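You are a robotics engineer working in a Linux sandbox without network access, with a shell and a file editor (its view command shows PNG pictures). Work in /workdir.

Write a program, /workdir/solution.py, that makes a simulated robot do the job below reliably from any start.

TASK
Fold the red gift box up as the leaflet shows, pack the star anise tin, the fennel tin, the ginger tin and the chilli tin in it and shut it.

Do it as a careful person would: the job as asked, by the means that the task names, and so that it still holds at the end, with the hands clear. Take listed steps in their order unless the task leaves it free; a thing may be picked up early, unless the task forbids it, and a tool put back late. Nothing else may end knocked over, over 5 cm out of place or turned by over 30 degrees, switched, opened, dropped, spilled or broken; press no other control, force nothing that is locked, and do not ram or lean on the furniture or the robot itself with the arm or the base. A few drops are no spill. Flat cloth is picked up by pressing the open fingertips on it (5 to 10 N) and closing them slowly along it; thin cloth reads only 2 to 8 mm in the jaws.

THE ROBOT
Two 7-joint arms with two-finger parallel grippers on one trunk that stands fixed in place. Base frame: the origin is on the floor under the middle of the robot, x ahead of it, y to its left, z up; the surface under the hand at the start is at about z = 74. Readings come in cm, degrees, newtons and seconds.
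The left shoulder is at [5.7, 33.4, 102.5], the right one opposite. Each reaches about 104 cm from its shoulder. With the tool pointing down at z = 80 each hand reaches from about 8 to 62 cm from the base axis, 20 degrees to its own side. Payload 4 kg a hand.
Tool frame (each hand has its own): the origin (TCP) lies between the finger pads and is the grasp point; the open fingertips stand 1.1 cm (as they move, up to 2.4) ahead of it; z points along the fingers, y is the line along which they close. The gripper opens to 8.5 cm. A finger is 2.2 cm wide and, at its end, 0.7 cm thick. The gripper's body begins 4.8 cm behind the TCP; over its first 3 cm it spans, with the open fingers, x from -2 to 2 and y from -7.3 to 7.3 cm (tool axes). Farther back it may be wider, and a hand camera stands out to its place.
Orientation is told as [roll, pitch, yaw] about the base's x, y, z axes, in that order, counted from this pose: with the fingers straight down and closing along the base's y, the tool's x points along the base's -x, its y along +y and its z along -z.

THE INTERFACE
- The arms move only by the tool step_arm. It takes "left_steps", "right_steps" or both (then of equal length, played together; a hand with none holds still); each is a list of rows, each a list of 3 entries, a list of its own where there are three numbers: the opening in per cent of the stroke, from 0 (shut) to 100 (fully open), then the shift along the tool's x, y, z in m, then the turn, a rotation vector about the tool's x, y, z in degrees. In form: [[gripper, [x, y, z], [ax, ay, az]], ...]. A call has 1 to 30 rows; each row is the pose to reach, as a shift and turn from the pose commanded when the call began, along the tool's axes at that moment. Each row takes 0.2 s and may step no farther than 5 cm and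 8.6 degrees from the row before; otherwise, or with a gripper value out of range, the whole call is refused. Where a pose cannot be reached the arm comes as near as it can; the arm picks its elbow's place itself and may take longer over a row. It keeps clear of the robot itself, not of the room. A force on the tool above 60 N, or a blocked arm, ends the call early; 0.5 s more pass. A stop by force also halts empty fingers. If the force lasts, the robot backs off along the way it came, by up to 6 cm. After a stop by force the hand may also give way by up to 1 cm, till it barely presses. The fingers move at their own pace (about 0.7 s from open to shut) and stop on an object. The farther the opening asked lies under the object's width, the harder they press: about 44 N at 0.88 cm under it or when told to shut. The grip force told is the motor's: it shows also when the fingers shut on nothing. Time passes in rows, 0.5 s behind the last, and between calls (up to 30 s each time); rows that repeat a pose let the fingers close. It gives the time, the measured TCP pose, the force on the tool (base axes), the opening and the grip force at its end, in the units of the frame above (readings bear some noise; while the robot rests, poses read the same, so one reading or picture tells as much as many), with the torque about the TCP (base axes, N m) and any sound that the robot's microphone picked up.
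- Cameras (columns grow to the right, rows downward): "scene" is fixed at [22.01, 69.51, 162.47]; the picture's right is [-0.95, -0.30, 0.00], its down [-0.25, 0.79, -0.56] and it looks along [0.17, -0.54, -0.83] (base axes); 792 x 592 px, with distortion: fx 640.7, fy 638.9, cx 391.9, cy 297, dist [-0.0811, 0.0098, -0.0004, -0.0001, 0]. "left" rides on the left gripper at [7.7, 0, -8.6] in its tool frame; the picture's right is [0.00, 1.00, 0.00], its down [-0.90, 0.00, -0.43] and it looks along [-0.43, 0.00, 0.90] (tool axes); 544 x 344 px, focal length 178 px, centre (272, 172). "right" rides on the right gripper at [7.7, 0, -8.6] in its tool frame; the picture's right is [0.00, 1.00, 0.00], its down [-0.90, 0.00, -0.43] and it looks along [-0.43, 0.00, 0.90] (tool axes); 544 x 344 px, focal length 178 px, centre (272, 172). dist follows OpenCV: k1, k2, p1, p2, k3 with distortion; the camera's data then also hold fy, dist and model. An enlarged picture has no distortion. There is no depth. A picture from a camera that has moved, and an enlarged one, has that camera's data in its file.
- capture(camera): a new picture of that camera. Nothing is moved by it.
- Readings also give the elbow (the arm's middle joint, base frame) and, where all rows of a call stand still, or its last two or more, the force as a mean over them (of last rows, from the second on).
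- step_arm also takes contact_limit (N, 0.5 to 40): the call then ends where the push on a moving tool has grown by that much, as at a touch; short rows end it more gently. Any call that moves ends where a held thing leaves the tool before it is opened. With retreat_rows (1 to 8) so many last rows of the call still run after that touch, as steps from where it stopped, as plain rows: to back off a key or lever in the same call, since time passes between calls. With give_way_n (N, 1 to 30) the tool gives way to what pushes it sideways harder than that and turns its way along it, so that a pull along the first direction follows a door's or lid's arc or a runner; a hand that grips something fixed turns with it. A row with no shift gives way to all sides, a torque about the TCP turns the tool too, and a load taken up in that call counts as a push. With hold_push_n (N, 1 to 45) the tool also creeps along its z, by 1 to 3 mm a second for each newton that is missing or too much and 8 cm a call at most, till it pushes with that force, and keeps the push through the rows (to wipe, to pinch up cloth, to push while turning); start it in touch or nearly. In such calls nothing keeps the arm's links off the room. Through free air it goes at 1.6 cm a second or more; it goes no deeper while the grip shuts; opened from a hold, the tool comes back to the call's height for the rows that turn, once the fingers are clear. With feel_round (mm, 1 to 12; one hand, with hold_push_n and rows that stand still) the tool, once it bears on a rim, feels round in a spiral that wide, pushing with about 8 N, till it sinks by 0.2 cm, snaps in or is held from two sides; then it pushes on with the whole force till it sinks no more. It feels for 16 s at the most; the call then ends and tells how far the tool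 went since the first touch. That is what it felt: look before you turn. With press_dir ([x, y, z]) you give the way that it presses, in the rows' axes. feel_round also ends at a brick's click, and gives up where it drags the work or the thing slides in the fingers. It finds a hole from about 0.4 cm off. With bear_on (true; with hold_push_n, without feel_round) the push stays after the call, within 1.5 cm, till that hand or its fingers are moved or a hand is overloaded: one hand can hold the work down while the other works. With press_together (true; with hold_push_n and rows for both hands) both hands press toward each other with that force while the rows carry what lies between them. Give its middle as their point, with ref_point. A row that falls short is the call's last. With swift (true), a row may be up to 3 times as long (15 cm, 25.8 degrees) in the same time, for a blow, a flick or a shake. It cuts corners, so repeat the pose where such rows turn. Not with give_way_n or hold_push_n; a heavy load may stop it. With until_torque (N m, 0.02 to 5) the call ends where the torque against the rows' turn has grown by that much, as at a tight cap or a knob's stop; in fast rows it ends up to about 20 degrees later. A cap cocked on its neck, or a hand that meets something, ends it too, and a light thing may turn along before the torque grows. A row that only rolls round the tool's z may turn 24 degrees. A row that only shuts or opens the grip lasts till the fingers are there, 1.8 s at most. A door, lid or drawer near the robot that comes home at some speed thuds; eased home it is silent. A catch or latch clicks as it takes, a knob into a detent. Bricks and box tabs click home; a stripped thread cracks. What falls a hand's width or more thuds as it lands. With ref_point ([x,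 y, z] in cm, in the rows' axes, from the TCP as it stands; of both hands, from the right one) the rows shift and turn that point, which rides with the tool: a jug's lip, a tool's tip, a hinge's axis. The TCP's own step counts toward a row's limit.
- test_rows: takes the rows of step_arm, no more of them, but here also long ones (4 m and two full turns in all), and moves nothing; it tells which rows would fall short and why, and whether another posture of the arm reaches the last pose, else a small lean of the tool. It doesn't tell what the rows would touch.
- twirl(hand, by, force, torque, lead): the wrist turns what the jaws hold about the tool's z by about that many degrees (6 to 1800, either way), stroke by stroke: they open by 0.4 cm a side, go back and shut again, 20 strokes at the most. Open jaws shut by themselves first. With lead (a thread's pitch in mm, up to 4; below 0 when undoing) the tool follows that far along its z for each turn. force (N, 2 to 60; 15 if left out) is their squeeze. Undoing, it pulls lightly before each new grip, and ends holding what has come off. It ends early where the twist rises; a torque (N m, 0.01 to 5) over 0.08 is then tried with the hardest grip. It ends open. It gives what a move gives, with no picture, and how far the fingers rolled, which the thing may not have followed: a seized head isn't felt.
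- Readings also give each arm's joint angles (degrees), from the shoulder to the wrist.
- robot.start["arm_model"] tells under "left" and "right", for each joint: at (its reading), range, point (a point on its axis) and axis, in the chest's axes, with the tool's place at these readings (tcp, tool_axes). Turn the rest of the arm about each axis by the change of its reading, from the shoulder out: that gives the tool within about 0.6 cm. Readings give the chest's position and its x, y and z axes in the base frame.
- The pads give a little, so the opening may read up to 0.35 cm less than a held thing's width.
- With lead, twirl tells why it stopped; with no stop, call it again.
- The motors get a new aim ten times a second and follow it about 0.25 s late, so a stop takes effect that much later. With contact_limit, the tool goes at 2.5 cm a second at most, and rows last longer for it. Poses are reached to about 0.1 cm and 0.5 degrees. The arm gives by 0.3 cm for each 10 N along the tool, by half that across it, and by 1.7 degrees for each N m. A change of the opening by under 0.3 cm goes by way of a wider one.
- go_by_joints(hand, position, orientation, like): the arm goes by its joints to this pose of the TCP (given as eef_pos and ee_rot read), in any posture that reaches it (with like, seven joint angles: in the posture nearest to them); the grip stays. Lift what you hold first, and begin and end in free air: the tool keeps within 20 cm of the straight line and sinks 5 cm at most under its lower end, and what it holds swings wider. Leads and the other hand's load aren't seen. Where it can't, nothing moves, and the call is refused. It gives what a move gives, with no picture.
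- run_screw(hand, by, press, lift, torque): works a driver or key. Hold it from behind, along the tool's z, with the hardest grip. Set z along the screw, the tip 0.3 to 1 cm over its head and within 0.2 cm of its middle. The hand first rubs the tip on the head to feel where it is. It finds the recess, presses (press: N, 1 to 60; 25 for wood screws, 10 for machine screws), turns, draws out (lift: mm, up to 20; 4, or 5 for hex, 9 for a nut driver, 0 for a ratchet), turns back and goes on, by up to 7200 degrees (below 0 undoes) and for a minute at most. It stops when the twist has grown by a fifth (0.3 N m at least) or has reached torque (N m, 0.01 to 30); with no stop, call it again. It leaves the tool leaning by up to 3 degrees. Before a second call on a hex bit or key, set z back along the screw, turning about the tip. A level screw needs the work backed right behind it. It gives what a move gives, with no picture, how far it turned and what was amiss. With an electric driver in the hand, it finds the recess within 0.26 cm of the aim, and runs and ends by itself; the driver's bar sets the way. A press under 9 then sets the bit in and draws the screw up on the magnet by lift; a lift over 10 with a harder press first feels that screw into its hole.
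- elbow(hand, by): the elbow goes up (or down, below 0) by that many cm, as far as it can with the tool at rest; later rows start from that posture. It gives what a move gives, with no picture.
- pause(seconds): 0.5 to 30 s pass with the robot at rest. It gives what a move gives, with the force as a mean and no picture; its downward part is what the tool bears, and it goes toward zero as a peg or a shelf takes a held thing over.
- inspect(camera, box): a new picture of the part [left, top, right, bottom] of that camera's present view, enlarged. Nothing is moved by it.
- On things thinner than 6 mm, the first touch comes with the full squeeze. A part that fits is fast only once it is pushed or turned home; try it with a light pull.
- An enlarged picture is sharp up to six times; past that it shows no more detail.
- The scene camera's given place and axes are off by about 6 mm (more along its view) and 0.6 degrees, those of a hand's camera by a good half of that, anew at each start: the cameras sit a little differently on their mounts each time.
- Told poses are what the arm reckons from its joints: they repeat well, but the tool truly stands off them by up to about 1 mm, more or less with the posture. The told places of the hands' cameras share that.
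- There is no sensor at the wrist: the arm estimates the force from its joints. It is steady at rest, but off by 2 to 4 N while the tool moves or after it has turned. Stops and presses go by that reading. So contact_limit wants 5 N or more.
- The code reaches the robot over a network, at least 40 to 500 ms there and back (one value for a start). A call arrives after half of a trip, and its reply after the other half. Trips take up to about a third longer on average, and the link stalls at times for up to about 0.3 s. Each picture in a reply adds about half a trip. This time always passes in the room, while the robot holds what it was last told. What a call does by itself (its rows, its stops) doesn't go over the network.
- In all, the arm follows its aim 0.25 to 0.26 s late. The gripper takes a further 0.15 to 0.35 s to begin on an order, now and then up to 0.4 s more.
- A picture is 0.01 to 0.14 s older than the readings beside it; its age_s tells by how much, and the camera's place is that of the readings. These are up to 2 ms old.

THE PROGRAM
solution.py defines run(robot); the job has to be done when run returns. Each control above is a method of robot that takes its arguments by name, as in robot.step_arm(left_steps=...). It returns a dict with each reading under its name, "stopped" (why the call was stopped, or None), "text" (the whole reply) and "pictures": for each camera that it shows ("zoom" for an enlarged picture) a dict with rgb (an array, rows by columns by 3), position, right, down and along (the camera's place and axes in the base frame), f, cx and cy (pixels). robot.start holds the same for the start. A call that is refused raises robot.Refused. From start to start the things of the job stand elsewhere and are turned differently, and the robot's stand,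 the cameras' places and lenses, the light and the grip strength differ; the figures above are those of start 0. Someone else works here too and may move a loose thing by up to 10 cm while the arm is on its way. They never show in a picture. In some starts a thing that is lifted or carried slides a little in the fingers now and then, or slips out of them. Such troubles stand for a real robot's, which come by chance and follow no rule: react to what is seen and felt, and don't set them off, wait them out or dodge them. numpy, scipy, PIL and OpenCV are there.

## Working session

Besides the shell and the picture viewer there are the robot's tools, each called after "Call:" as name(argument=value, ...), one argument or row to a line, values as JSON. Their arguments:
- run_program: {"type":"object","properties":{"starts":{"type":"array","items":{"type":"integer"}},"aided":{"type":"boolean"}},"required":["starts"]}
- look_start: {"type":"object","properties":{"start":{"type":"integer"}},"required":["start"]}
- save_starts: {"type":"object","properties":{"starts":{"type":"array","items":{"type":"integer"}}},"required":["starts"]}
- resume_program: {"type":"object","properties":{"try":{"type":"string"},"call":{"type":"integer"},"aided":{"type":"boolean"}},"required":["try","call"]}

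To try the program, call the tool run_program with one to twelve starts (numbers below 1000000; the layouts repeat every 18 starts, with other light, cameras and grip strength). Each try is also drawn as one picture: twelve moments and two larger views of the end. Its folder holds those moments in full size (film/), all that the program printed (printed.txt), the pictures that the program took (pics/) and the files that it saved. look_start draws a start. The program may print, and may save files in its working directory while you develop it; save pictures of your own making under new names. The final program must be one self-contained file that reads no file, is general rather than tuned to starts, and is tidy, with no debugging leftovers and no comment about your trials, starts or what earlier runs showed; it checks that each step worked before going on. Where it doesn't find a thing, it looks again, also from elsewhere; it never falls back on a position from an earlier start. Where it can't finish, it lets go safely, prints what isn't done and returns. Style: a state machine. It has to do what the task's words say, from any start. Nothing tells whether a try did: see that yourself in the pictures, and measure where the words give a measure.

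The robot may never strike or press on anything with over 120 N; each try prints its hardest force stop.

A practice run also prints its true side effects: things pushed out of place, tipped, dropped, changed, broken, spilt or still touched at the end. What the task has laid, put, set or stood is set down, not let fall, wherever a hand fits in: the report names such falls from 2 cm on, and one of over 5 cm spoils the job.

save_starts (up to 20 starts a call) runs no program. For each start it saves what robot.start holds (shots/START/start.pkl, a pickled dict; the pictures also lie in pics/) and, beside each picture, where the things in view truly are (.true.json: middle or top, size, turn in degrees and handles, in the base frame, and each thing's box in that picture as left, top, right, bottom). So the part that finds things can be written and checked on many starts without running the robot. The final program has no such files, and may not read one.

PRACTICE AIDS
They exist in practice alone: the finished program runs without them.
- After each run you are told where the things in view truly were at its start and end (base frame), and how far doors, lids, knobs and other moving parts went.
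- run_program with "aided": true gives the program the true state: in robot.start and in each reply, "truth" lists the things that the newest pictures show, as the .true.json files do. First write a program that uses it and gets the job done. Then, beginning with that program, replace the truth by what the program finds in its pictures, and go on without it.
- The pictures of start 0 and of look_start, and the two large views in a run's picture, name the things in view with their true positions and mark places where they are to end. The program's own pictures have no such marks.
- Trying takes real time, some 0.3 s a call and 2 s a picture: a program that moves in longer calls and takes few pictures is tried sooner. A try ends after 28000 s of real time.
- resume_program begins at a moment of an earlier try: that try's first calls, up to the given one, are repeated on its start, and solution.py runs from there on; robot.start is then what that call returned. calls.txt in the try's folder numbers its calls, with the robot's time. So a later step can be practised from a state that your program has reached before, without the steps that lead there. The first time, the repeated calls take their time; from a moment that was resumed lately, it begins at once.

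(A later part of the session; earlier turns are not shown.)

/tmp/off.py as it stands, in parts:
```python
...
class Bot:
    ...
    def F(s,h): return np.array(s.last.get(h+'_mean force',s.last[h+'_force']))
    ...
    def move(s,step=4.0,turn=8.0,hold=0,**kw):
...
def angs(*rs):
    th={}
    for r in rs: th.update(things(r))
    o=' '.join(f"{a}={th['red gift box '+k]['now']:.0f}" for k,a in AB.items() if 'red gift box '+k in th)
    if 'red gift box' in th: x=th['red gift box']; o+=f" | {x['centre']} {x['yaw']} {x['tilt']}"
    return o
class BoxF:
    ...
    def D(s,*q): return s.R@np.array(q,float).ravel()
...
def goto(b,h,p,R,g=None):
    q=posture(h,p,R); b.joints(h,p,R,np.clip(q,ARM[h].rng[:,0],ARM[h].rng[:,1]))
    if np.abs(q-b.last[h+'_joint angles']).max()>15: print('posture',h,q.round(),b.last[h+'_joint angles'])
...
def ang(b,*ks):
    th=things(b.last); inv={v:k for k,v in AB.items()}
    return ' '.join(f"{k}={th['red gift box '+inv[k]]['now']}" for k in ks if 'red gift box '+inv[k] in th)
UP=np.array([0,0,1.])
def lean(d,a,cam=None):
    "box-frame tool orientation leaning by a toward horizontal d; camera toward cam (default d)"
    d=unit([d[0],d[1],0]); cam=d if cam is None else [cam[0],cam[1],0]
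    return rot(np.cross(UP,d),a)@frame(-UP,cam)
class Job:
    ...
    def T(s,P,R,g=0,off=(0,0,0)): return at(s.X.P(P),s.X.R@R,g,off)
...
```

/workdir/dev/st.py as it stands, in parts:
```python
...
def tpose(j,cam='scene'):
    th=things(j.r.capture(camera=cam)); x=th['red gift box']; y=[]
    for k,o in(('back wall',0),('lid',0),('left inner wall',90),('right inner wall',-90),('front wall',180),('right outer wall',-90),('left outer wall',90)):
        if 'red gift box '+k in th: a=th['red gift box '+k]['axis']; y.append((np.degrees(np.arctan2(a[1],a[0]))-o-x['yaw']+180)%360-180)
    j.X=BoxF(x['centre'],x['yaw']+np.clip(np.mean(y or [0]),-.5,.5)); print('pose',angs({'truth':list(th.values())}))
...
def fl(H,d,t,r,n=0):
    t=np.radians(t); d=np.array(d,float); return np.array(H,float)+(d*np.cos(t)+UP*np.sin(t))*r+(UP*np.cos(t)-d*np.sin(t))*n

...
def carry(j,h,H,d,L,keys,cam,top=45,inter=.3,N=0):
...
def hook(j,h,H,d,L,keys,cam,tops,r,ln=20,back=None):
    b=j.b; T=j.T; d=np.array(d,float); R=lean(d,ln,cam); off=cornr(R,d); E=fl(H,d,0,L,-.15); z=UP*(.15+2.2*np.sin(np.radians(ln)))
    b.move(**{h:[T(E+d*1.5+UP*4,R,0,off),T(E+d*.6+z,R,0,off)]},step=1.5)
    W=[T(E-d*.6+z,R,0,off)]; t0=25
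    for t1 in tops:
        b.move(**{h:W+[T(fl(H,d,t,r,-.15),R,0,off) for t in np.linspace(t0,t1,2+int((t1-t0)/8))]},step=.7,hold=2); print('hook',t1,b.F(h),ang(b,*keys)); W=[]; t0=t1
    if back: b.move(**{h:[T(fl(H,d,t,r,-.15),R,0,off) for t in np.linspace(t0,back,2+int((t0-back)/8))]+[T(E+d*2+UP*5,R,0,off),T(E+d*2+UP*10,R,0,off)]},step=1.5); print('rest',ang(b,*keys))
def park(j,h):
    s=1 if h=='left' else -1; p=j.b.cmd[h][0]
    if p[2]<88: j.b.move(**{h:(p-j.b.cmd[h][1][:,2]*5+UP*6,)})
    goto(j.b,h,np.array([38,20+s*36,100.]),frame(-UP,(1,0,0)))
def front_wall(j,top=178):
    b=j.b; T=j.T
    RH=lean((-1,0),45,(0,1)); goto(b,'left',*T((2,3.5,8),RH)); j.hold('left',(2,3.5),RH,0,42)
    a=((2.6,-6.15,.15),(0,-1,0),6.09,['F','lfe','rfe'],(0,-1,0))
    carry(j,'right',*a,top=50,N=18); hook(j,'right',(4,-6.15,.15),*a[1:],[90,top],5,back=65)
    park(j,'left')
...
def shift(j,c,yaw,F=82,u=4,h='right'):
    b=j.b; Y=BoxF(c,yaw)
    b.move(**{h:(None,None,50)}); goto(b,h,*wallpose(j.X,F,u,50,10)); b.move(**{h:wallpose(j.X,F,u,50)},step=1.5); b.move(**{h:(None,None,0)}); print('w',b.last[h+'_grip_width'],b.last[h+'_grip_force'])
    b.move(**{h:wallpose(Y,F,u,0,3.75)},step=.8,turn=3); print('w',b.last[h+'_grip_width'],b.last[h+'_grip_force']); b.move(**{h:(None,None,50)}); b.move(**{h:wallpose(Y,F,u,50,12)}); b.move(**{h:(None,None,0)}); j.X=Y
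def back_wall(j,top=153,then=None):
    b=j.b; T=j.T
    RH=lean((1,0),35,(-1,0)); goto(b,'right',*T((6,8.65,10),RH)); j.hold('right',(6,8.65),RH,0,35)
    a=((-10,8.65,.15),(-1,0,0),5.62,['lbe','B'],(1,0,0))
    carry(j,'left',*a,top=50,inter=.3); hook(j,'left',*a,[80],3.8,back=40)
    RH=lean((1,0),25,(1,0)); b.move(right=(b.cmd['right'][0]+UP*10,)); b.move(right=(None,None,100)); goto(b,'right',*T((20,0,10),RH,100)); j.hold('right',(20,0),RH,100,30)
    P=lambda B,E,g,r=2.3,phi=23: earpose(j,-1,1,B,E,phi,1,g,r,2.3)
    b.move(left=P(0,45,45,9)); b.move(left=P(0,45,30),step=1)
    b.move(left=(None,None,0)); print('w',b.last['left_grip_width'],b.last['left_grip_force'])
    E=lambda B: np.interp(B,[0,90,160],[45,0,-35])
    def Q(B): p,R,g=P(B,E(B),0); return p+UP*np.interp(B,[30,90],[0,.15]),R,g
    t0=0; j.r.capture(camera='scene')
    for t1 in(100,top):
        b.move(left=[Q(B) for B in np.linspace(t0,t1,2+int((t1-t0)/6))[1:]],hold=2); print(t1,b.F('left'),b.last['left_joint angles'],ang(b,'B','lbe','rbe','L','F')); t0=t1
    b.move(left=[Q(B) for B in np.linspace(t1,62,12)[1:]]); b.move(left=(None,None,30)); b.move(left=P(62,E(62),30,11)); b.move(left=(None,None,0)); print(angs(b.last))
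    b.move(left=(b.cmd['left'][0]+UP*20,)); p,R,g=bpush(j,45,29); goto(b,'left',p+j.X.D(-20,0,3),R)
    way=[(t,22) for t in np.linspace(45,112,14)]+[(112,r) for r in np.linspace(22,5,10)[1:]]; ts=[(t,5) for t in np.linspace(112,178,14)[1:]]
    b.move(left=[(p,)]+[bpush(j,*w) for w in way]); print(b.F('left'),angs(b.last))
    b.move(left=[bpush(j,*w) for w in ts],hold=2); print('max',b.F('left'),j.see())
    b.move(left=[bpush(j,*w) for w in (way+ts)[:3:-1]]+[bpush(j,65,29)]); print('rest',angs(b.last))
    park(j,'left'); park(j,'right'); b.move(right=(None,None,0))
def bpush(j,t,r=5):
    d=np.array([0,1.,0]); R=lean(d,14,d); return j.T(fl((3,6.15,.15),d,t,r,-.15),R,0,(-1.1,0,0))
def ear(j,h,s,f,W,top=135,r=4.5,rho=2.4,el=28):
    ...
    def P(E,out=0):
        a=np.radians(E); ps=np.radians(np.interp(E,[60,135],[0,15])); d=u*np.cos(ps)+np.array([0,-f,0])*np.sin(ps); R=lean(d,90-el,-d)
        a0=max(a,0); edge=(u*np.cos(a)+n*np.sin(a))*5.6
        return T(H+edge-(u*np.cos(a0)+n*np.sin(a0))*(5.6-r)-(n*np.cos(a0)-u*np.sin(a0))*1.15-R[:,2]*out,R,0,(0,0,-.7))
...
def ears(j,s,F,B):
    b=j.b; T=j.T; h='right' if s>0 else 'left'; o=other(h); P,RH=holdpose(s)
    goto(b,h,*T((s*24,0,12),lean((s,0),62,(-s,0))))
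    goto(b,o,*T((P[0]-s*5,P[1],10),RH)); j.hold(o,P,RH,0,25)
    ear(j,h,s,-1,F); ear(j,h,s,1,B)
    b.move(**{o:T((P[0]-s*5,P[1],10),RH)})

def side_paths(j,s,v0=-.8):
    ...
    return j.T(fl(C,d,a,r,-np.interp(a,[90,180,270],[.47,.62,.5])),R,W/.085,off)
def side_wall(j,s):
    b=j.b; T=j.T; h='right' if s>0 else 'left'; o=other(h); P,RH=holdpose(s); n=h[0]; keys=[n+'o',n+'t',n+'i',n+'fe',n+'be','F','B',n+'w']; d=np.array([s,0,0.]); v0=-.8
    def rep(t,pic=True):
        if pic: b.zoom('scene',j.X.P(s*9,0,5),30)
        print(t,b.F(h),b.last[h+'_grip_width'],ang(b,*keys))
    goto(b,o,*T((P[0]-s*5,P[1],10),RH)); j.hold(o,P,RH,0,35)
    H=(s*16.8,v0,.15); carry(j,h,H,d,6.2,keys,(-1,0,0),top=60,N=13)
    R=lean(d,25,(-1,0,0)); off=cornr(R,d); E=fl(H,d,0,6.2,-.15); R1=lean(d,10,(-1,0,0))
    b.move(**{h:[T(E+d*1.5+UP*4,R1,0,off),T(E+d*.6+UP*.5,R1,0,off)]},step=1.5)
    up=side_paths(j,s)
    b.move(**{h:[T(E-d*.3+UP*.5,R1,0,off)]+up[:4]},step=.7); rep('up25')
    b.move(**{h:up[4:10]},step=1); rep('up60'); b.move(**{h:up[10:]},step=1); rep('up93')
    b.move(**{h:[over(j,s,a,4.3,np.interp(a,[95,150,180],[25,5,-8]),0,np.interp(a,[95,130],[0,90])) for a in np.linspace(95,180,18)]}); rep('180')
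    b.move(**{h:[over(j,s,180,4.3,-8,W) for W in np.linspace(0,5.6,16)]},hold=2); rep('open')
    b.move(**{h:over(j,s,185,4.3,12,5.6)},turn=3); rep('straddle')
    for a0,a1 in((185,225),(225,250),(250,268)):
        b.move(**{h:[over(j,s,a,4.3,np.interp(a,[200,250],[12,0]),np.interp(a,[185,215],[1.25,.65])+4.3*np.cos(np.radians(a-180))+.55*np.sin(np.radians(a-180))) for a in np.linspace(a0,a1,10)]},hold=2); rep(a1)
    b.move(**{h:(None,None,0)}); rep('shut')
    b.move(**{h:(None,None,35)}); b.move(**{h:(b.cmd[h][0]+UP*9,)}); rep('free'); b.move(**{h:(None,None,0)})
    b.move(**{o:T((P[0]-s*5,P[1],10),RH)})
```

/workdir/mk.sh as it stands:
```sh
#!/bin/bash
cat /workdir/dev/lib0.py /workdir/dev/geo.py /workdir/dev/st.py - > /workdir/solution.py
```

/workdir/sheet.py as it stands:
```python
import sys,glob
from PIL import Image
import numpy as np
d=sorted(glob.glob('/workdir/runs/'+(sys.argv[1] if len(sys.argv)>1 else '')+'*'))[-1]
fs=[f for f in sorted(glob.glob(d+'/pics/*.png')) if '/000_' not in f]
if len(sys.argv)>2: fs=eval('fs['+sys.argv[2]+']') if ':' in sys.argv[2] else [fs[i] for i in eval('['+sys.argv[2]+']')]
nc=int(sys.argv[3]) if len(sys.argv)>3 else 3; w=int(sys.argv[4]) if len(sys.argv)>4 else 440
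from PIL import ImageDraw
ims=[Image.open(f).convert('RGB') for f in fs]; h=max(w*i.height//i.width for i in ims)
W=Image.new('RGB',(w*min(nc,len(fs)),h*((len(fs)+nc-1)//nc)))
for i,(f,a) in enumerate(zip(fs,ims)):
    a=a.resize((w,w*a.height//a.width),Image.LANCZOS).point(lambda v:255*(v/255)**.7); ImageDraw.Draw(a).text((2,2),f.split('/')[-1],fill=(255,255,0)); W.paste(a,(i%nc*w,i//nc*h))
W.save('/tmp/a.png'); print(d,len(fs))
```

```bash
cd /workdir && ls runs/023*/pics/*.png | xargs -n1 basename | tr '\n' ' '; python3 sheet.py 023 3,-7,-5,-4,-2,-1 3 440; grep "capture" runs/023*/calls.txt | tr '\n' ' '
```

```text
041_scene.png 042_scene.png 051_left.png 071_scene.png 085_zoom.png 094_scene.png 105_scene.png 113_right.png 118_right.png 128_left.png 133_left.png 138_scene.png 146_left.png 152_zoom.png 155_zoom.png 157_zoom.png 159_zoom.png 161_zoom.png 163_zoom.png 166_zoom.png 168_zoom.png 170_zoom.png 172_zoom.png 175_zoom.png /workdir/runs/023_start2 6
8 20.9 s capture 21 51.5 s capture 30 65.7 s capture 31 65.9 s capture 38 82.2 s capture 53 119.9 s capture 71 168.1 s capture 81 186.7 s capture 87 210.4 s capture 91 222.6 s capture 100 248.1 s capture 104 260.1 s capture 108 270.4 s capture 115 290.9 s capture 
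```

View /tmp/a.png

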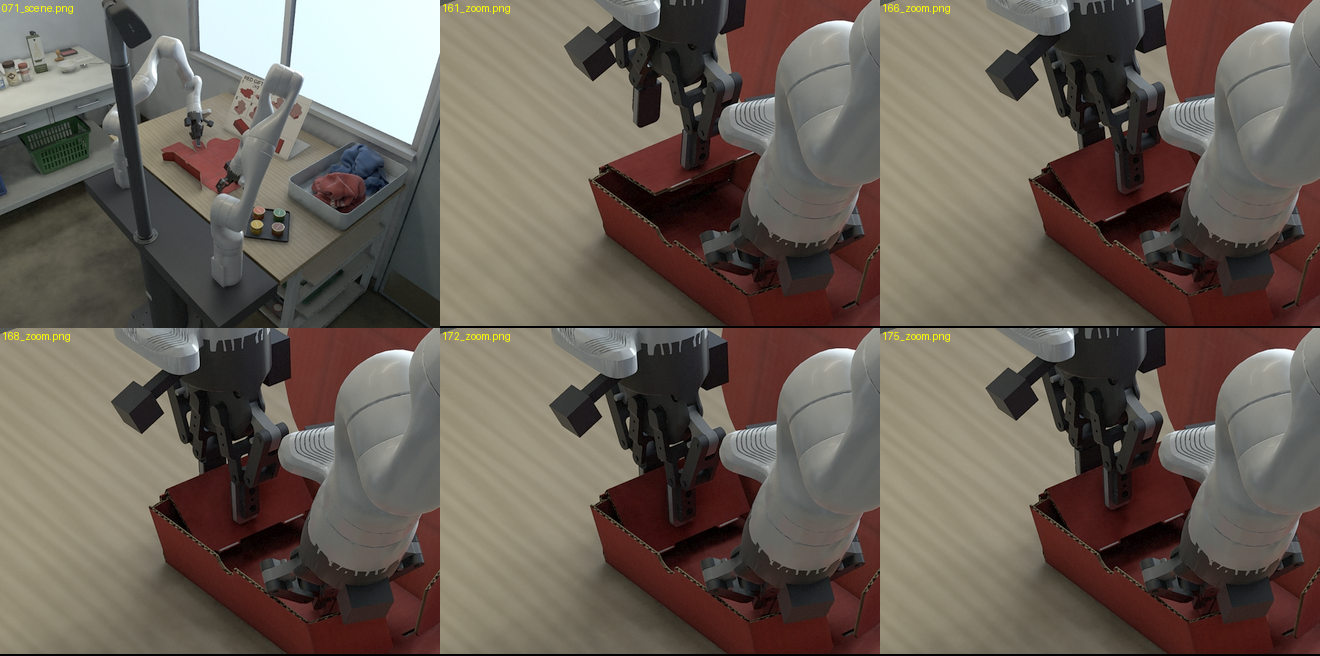

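View /workdir/runs/023_start2/pics/085_zoom.png

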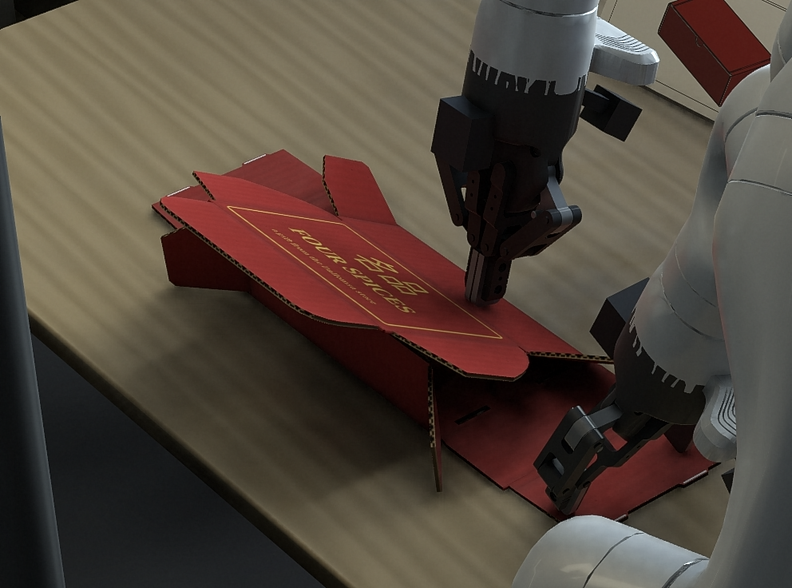

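```bash
cd /workdir
python3 - <<'E'
s=open('/workdir/dev/st.py').read()
a=s.index("    b.move(left=(b.cmd['left'][0]+UP*20,))"); e=s.index("    park(j,'left'); park(j,'right'); b.move(right=(None,None,0))")
s=s[:a]+s[e:]
s=s.replace("step=.7,hold=2); print('hook',t1,b.F(h),ang(b,*keys)); W=[]; t0=t1","step=.7,hold=2); print('hook',t1,b.F(h),ang(b,*keys)); W=[]; t0=t1\n    if t0>150: b.last=j.r.pause(seconds=15); print('held',ang(b,*keys))")
s=s.replace("def side_wall(j,s):","def side_wall(j,s,first=False):")
s=s.replace("    H=(s*16.8,v0,.15); carry(","""    if first:
        R=lean((s*.7,-1),35,(-s,.7)); Q=lambda t: T(fl((s*7,-6.15,.15),(0,-1,0),t,5,-1.3),R)
        goto(b,h,Q(60)[0]+UP*8,R); b.move(**{h:[Q(60),Q(80)]},step=1.5); b.move(**{h:Q(97)},step=.4,hold=2); rep('nudge'); b.move(**{h:Q(80)},step=.2); b.move(**{h:[Q(60),(Q(60)[0]+UP*8,)]}); rep('left',False)
    H=(s*16.8,v0,.15); carry(""")
s=s.replace("rep('straddle')\n","""rep('straddle')
    if first:
        b.move(**{o:T((P[0]-s*8,P[1]-2,14),RH)}); b.move(**{o:T((P[0]-s*14,P[1]-2,27),RH)}); p,R,g=bpush(j,45,29); goto(b,o,p+j.X.D(-s*15,0,5),R); print(angs(b.last))
        b.move(**{o:[(p,)]+[bpush(j,t,22) for t in np.linspace(45,91,16)]},step=2); rep('lid'); print(angs(b.last))
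""").replace("    b.move(**{o:T((P[0]-s*5,P[1],10),RH)})\n","    b.move(**{o:(b.cmd[o][0]+j.X.D(-s*5,0,10),)})\n").replace("fl((3,6.15,.15),d,t,r,-.15)","fl((-1,6.15,.15),d,t,r,-.15)")
s=s.replace("b.move(**{h:(None,None,35)}); b.move(**{h:(b.cmd[h][0]+UP*9,)}); rep('free')","print([l for l in b.last['text'].split(chr(10)) if 'ound' in l]); b.move(**{h:(None,None,60)}); b.move(**{h:(b.cmd[h][0]+UP*9,)}); rep('free')")
open('/workdir/dev/st.py','w').write(s)
E
./mk.sh <<'E'
def run(robot):
    j=Job(robot,(33.52,16.27),-81.83); b=j.b; T=j.T
    b.move(left=(None,None,0),right=(None,None,0))
    front_wall(j); tpose(j)
    shift(j,(36,22),-90,F=90); tpose(j)
    back_wall(j,140); tpose(j)
    shift(j,(44,22),-90,F=86); park(j,'right'); tpose(j)
    ears(j,-1,86,68); ears(j,1,86,68); tpose(j)
    side_wall(j,1,True); tpose(j)
E
```

```text
(no output)
```

Call:
run_program(
  starts=[2],
  aided=true,
)

```text
start 2: the program crashed; ended at 324 s after 134 calls; force stops 0; side effects: gift box right inner is still touched; picture: runs/024_start2/film.png
truly, at the start (base frame, cm): red gift box middle [33.5, 16.3, 74.1], turned -82.0 degrees; star anise tin middle [32.7, -30.1, 76.0], turned -170.0 degrees; red gift box inside top [33.9, 16.3, 74.3], turned -82.0 degrees; fennel tin middle [38.6, -25.1, 76.0], turned -145.0 degrees; ginger tin middle [27.6, -24.2, 76.0], turned -120.0 degrees; chilli tin middle [33.6, -19.2, 76.0], turned -95.0 degrees; red gift box right lid wing middle [53.3, 7.5, 74.1], turned to 0.0 degrees (shut 90.0, open 0.0); red gift box right back ear middle [44.3, 5.0, 74.1], turned to 0.0 degrees (shut 90.0, open 0.0); red gift box lid middle [51.6, 18.9, 74.1], turned to -0.0 degrees (shut 90.0, open 0.0); red gift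 box tuck flap middle [60.2, 20.1, 74.1], turned to -0.0 degrees (shut 90.0, open 0.0); red gift box back wall middle [42.6, 17.6, 74.1], turned to -0.0 degrees (shut 90.0, open 0.0); leaflet middle [77.8, 21.2, 87.3], turned -85.0 degrees; red t-shirt middle [63.8, -33.2, 78.8], its own corners (two of the hem, then the upper outer ends) [[73.2, -32.4, 74.7], [62.8, -35.1, 74.6], [71.9, -20.3, 75.6], [70.7, -39.2, 74.5]], the middle of its top edge [52.8, -30.0, 74.9], 12% lying open; red gift box right outer wall middle [35.4, 3.0, 74.1], turned to 0.0 degrees (shut 90.0, open 0.0); red gift box right wall top middle [35.9, -0.3, 74.1], turned to 0.0 degrees (shut 90.0, open 0.0); spice tray middle [33.1, -24.6, 74.6], turned -140.0 degrees
truly, at the end (base frame, cm): red gift box middle [44.2, 21.8, 74.1], turned -88.0 degrees; star anise tin middle [32.7, -30.1, 76.0], turned -170.0 degrees; red gift box inside top [44.6, 21.8, 74.3], turned -88.0 degrees; fennel tin middle [38.6, -25.1, 76.0], turned -145.0 degrees; ginger tin middle [27.6, -24.2, 76.0], turned -120.0 degrees; chilli tin middle [33.6, -19.2, 76.0], turned -95.0 degrees; red gift box right wall top middle [44.7, 11.3, 80.6], turned to 8.7 degrees (shut 90.0, open 0.0); red gift box right inner wall middle [44.5, 14.3, 80.5], turned to 90.0 degrees (shut 90.0, open 0.0); red gift box right front ear middle [40.6, 11.6, 77.6], turned to 89.1 degrees (shut 90.0, open 0.0); red gift box right outer wall middle [44.7, 11.3, 77.2], turned to 88.4 degrees (shut 90.0, open 0.0); red gift box front wall middle [37.4, 21.5, 77.1], turned to 77.9 degrees (shut 90.0, open 0.0); red gift box back wall middle [51.9, 22.1, 76.8], turned to 60.6 degrees (shut 90.0, open 0.0); red gift box right lid wing middle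 [56.9, 10.8, 84.8], turned to 0.2 degrees (shut 90.0, open 0.0); red gift box lid middle [56.3, 22.3, 84.7], turned to -0.2 degrees (shut 90.0, open 0.0); red gift box left front ear middle [39.5, 32.5, 77.5], turned to 69.1 degrees (shut 90.0, open 0.0); red gift box left back ear middle [49.1, 33.0, 77.9], turned to 66.9 degrees (shut 90.0, open 0.0)
truly, parts that move: red gift box right lid wing turns from 90 (shut) to 0 (open) degrees: 0 at the start, 0 to 0.2 on the way, 0.2 at the end; red gift box right back ear turns from 90 (shut) to 0 (open) degrees: 0 at the start, -0.9 to 135.9 on the way, 70 at the end; red gift box lid turns from 90 (shut) to 0 (open) degrees: -0 at the start, -0.2 to 0.1 on the way, -0.2 at the end; red gift box tuck flap turns from 90 (shut) to 0 (open) degrees: -0 at the start, -0 to -0 on the way, -0 at the end; red gift box back wall turns from 90 (shut) to 0 (open) degrees: -0 at the start, -0.1 to 63.8 on the way, 60.6 at the end; red gift box right outer wall turns from 90 (shut) to 0 (open) degrees: 0 at the start, 0 to 92.8 on the way, 88.4 at the end; red gift box right wall top turns from 90 (shut) to 0 (open) degrees: 0 at the start, -0.5 to 13.4 on the way, 8.7 at the end; red gift box front wall turns from 90 (shut) to 0 (open) degrees: 0 at the start, 0 to 160.9 on the way, 77.9 at the end

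rfe [-0.5  1.   3. ] rfe=136.5 F=80.4 B=58.8
rest rfe=70.4 F=80.2 B=58.8
rbe [ 0.7 -0.4  5.6] rbe=135.9 F=79.7 B=63.8
rest rbe=70.1 F=78.9 B=61.4
pose lfe=69 lbe=67 rbe=70 lo=0 lt=-0 ro=0 rt=-0 ri=0 lw=0 rw=0 | [43.8, 21.7, 74.1] -90.0 0
nudge [-10.02   0.01   0.18] 0.0 ro=0.1 rt=-0.4 rfe=70.4 rbe=70.0 F=80.6 B=61.3
left [-0.4  1.7  2.5] 0.0 rfe=70.3 rbe=70.0 F=78.1 B=61.3
edge [ -0.8 -10.    6.7] [ 0.33 -0.02 -0.01]
 more 0.44 [ -0.99 -12.12   9.03] [ 0.32 -0.02 -0.02]
top [ 1.7 -9.   0.6] ro=0.7 rt=3.2 ri=3.1 rfe=70.3 F=78.1 B=61.3
top [2.7 0.4 2.4] ro=1.1 rt=10.3 ri=51.6 rfe=70.3 F=78.1 B=61.3
rest ro=0.0 rt=-0.0 ri=22.6 rfe=70.3 F=78.1 B=61.3
up25 [ 0.1 -2.   2.3] 0.0 ro=10.2 rt=5.9 ri=34.5 rfe=70.3 F=78.1 B=61.3
up60 [-0.7 -0.1  1. ] 0.0 ro=36.6 rt=9.5 ri=42.9 rfe=70.3 rbe=70.0 F=78.1 B=61.3
up93 [-0.4 -3.1  4.6] 0.0 ro=70.8 rt=9.5 ri=43.1 rfe=84.1 F=77.6 B=60.2
180 [ 1.5 -2.1  2.9] 0.0 ro=92.8 rt=13.4 ri=75.3 rfe=102.5 F=77.8 B=59.9
open [-0.89 -0.25  2.1 ] 5.59 ro=87.1 rt=10.3 ri=84.7 rfe=88.8 F=78.0 B=59.9
straddle [-2.9  1.4  2.2] 5.64 ro=88.4 rt=8.8 ri=88.9 rfe=89.1 F=78.0 B=60.3
Traceback (most recent call last):
  File "solution.py", line 348, in run
    side_wall(j,1,True); tpose(j)
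    ~~~~~~~~~^^^^^^^^^^
  File "solution.py", line 332, in side_wall
    b.move(**{o:T((P[0]-s*8,P[1]-2,14),RH)}); b.move(**{o:T((P[0]-s*14,P[1]-2,27),RH)}); p,R,g=bpush(j,45,29); goto(b,o,p+j.X.D(-s*15,0,5),R); print(angs(b.last))
                                                                                                               ~~~~^^^^^^^^^^^^^^^^^^^^^^^^^^
  File "solution.py", line 122, in goto
    q=posture(h,p,R); b.joints(h,p,R,np.clip(q,ARM[h].rng[:,0],ARM[h].rng[:,1]))
                      ~~~~~~~~^^^^^^^^^^^^^^^^^^^^^^^^^^^^^^^^^^^^^^^^^^^^^^^^^^
  File "solution.py", line 56, in joints
    s.last=s.r.go_by_joints(hand=h,position=list(map(float,p)),orientation=to_rpy(R).tolist(),**kw); s.sync(h)
           ~~~~~~~~~~~~~~~~^^^^^^^^^^^^^^^^^^^^^^^^^^^^^^^^^^^^^^^^^^^^^^^^^^^^^^^^^^^^^^^^^^^^^^^^
Refused: it found no way there; nothing moved
```

```bash
cd /workdir; ls; ls runs; wc -l dev/*.py
```

```text
dev
mk.sh
off.sh
pics
rect.py
runs
sheet.py
shots
solution.py
start0
summ.py
summ2.py
002_start1
003_start1
004_start1
005_start15
006_start15
007_start15
008_start15
009_start15
010_start15
011_start15
012_start10
013_start2
014_start2
015_start2
016_start2
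017_start2
018_start2
019_start2
020_start2
021_start2
022_start2
023_start2
024_start2
   67 dev/geo.py
  140 dev/lib0.py
  132 dev/st.py
   15 dev/truebox.py
  354 total
```

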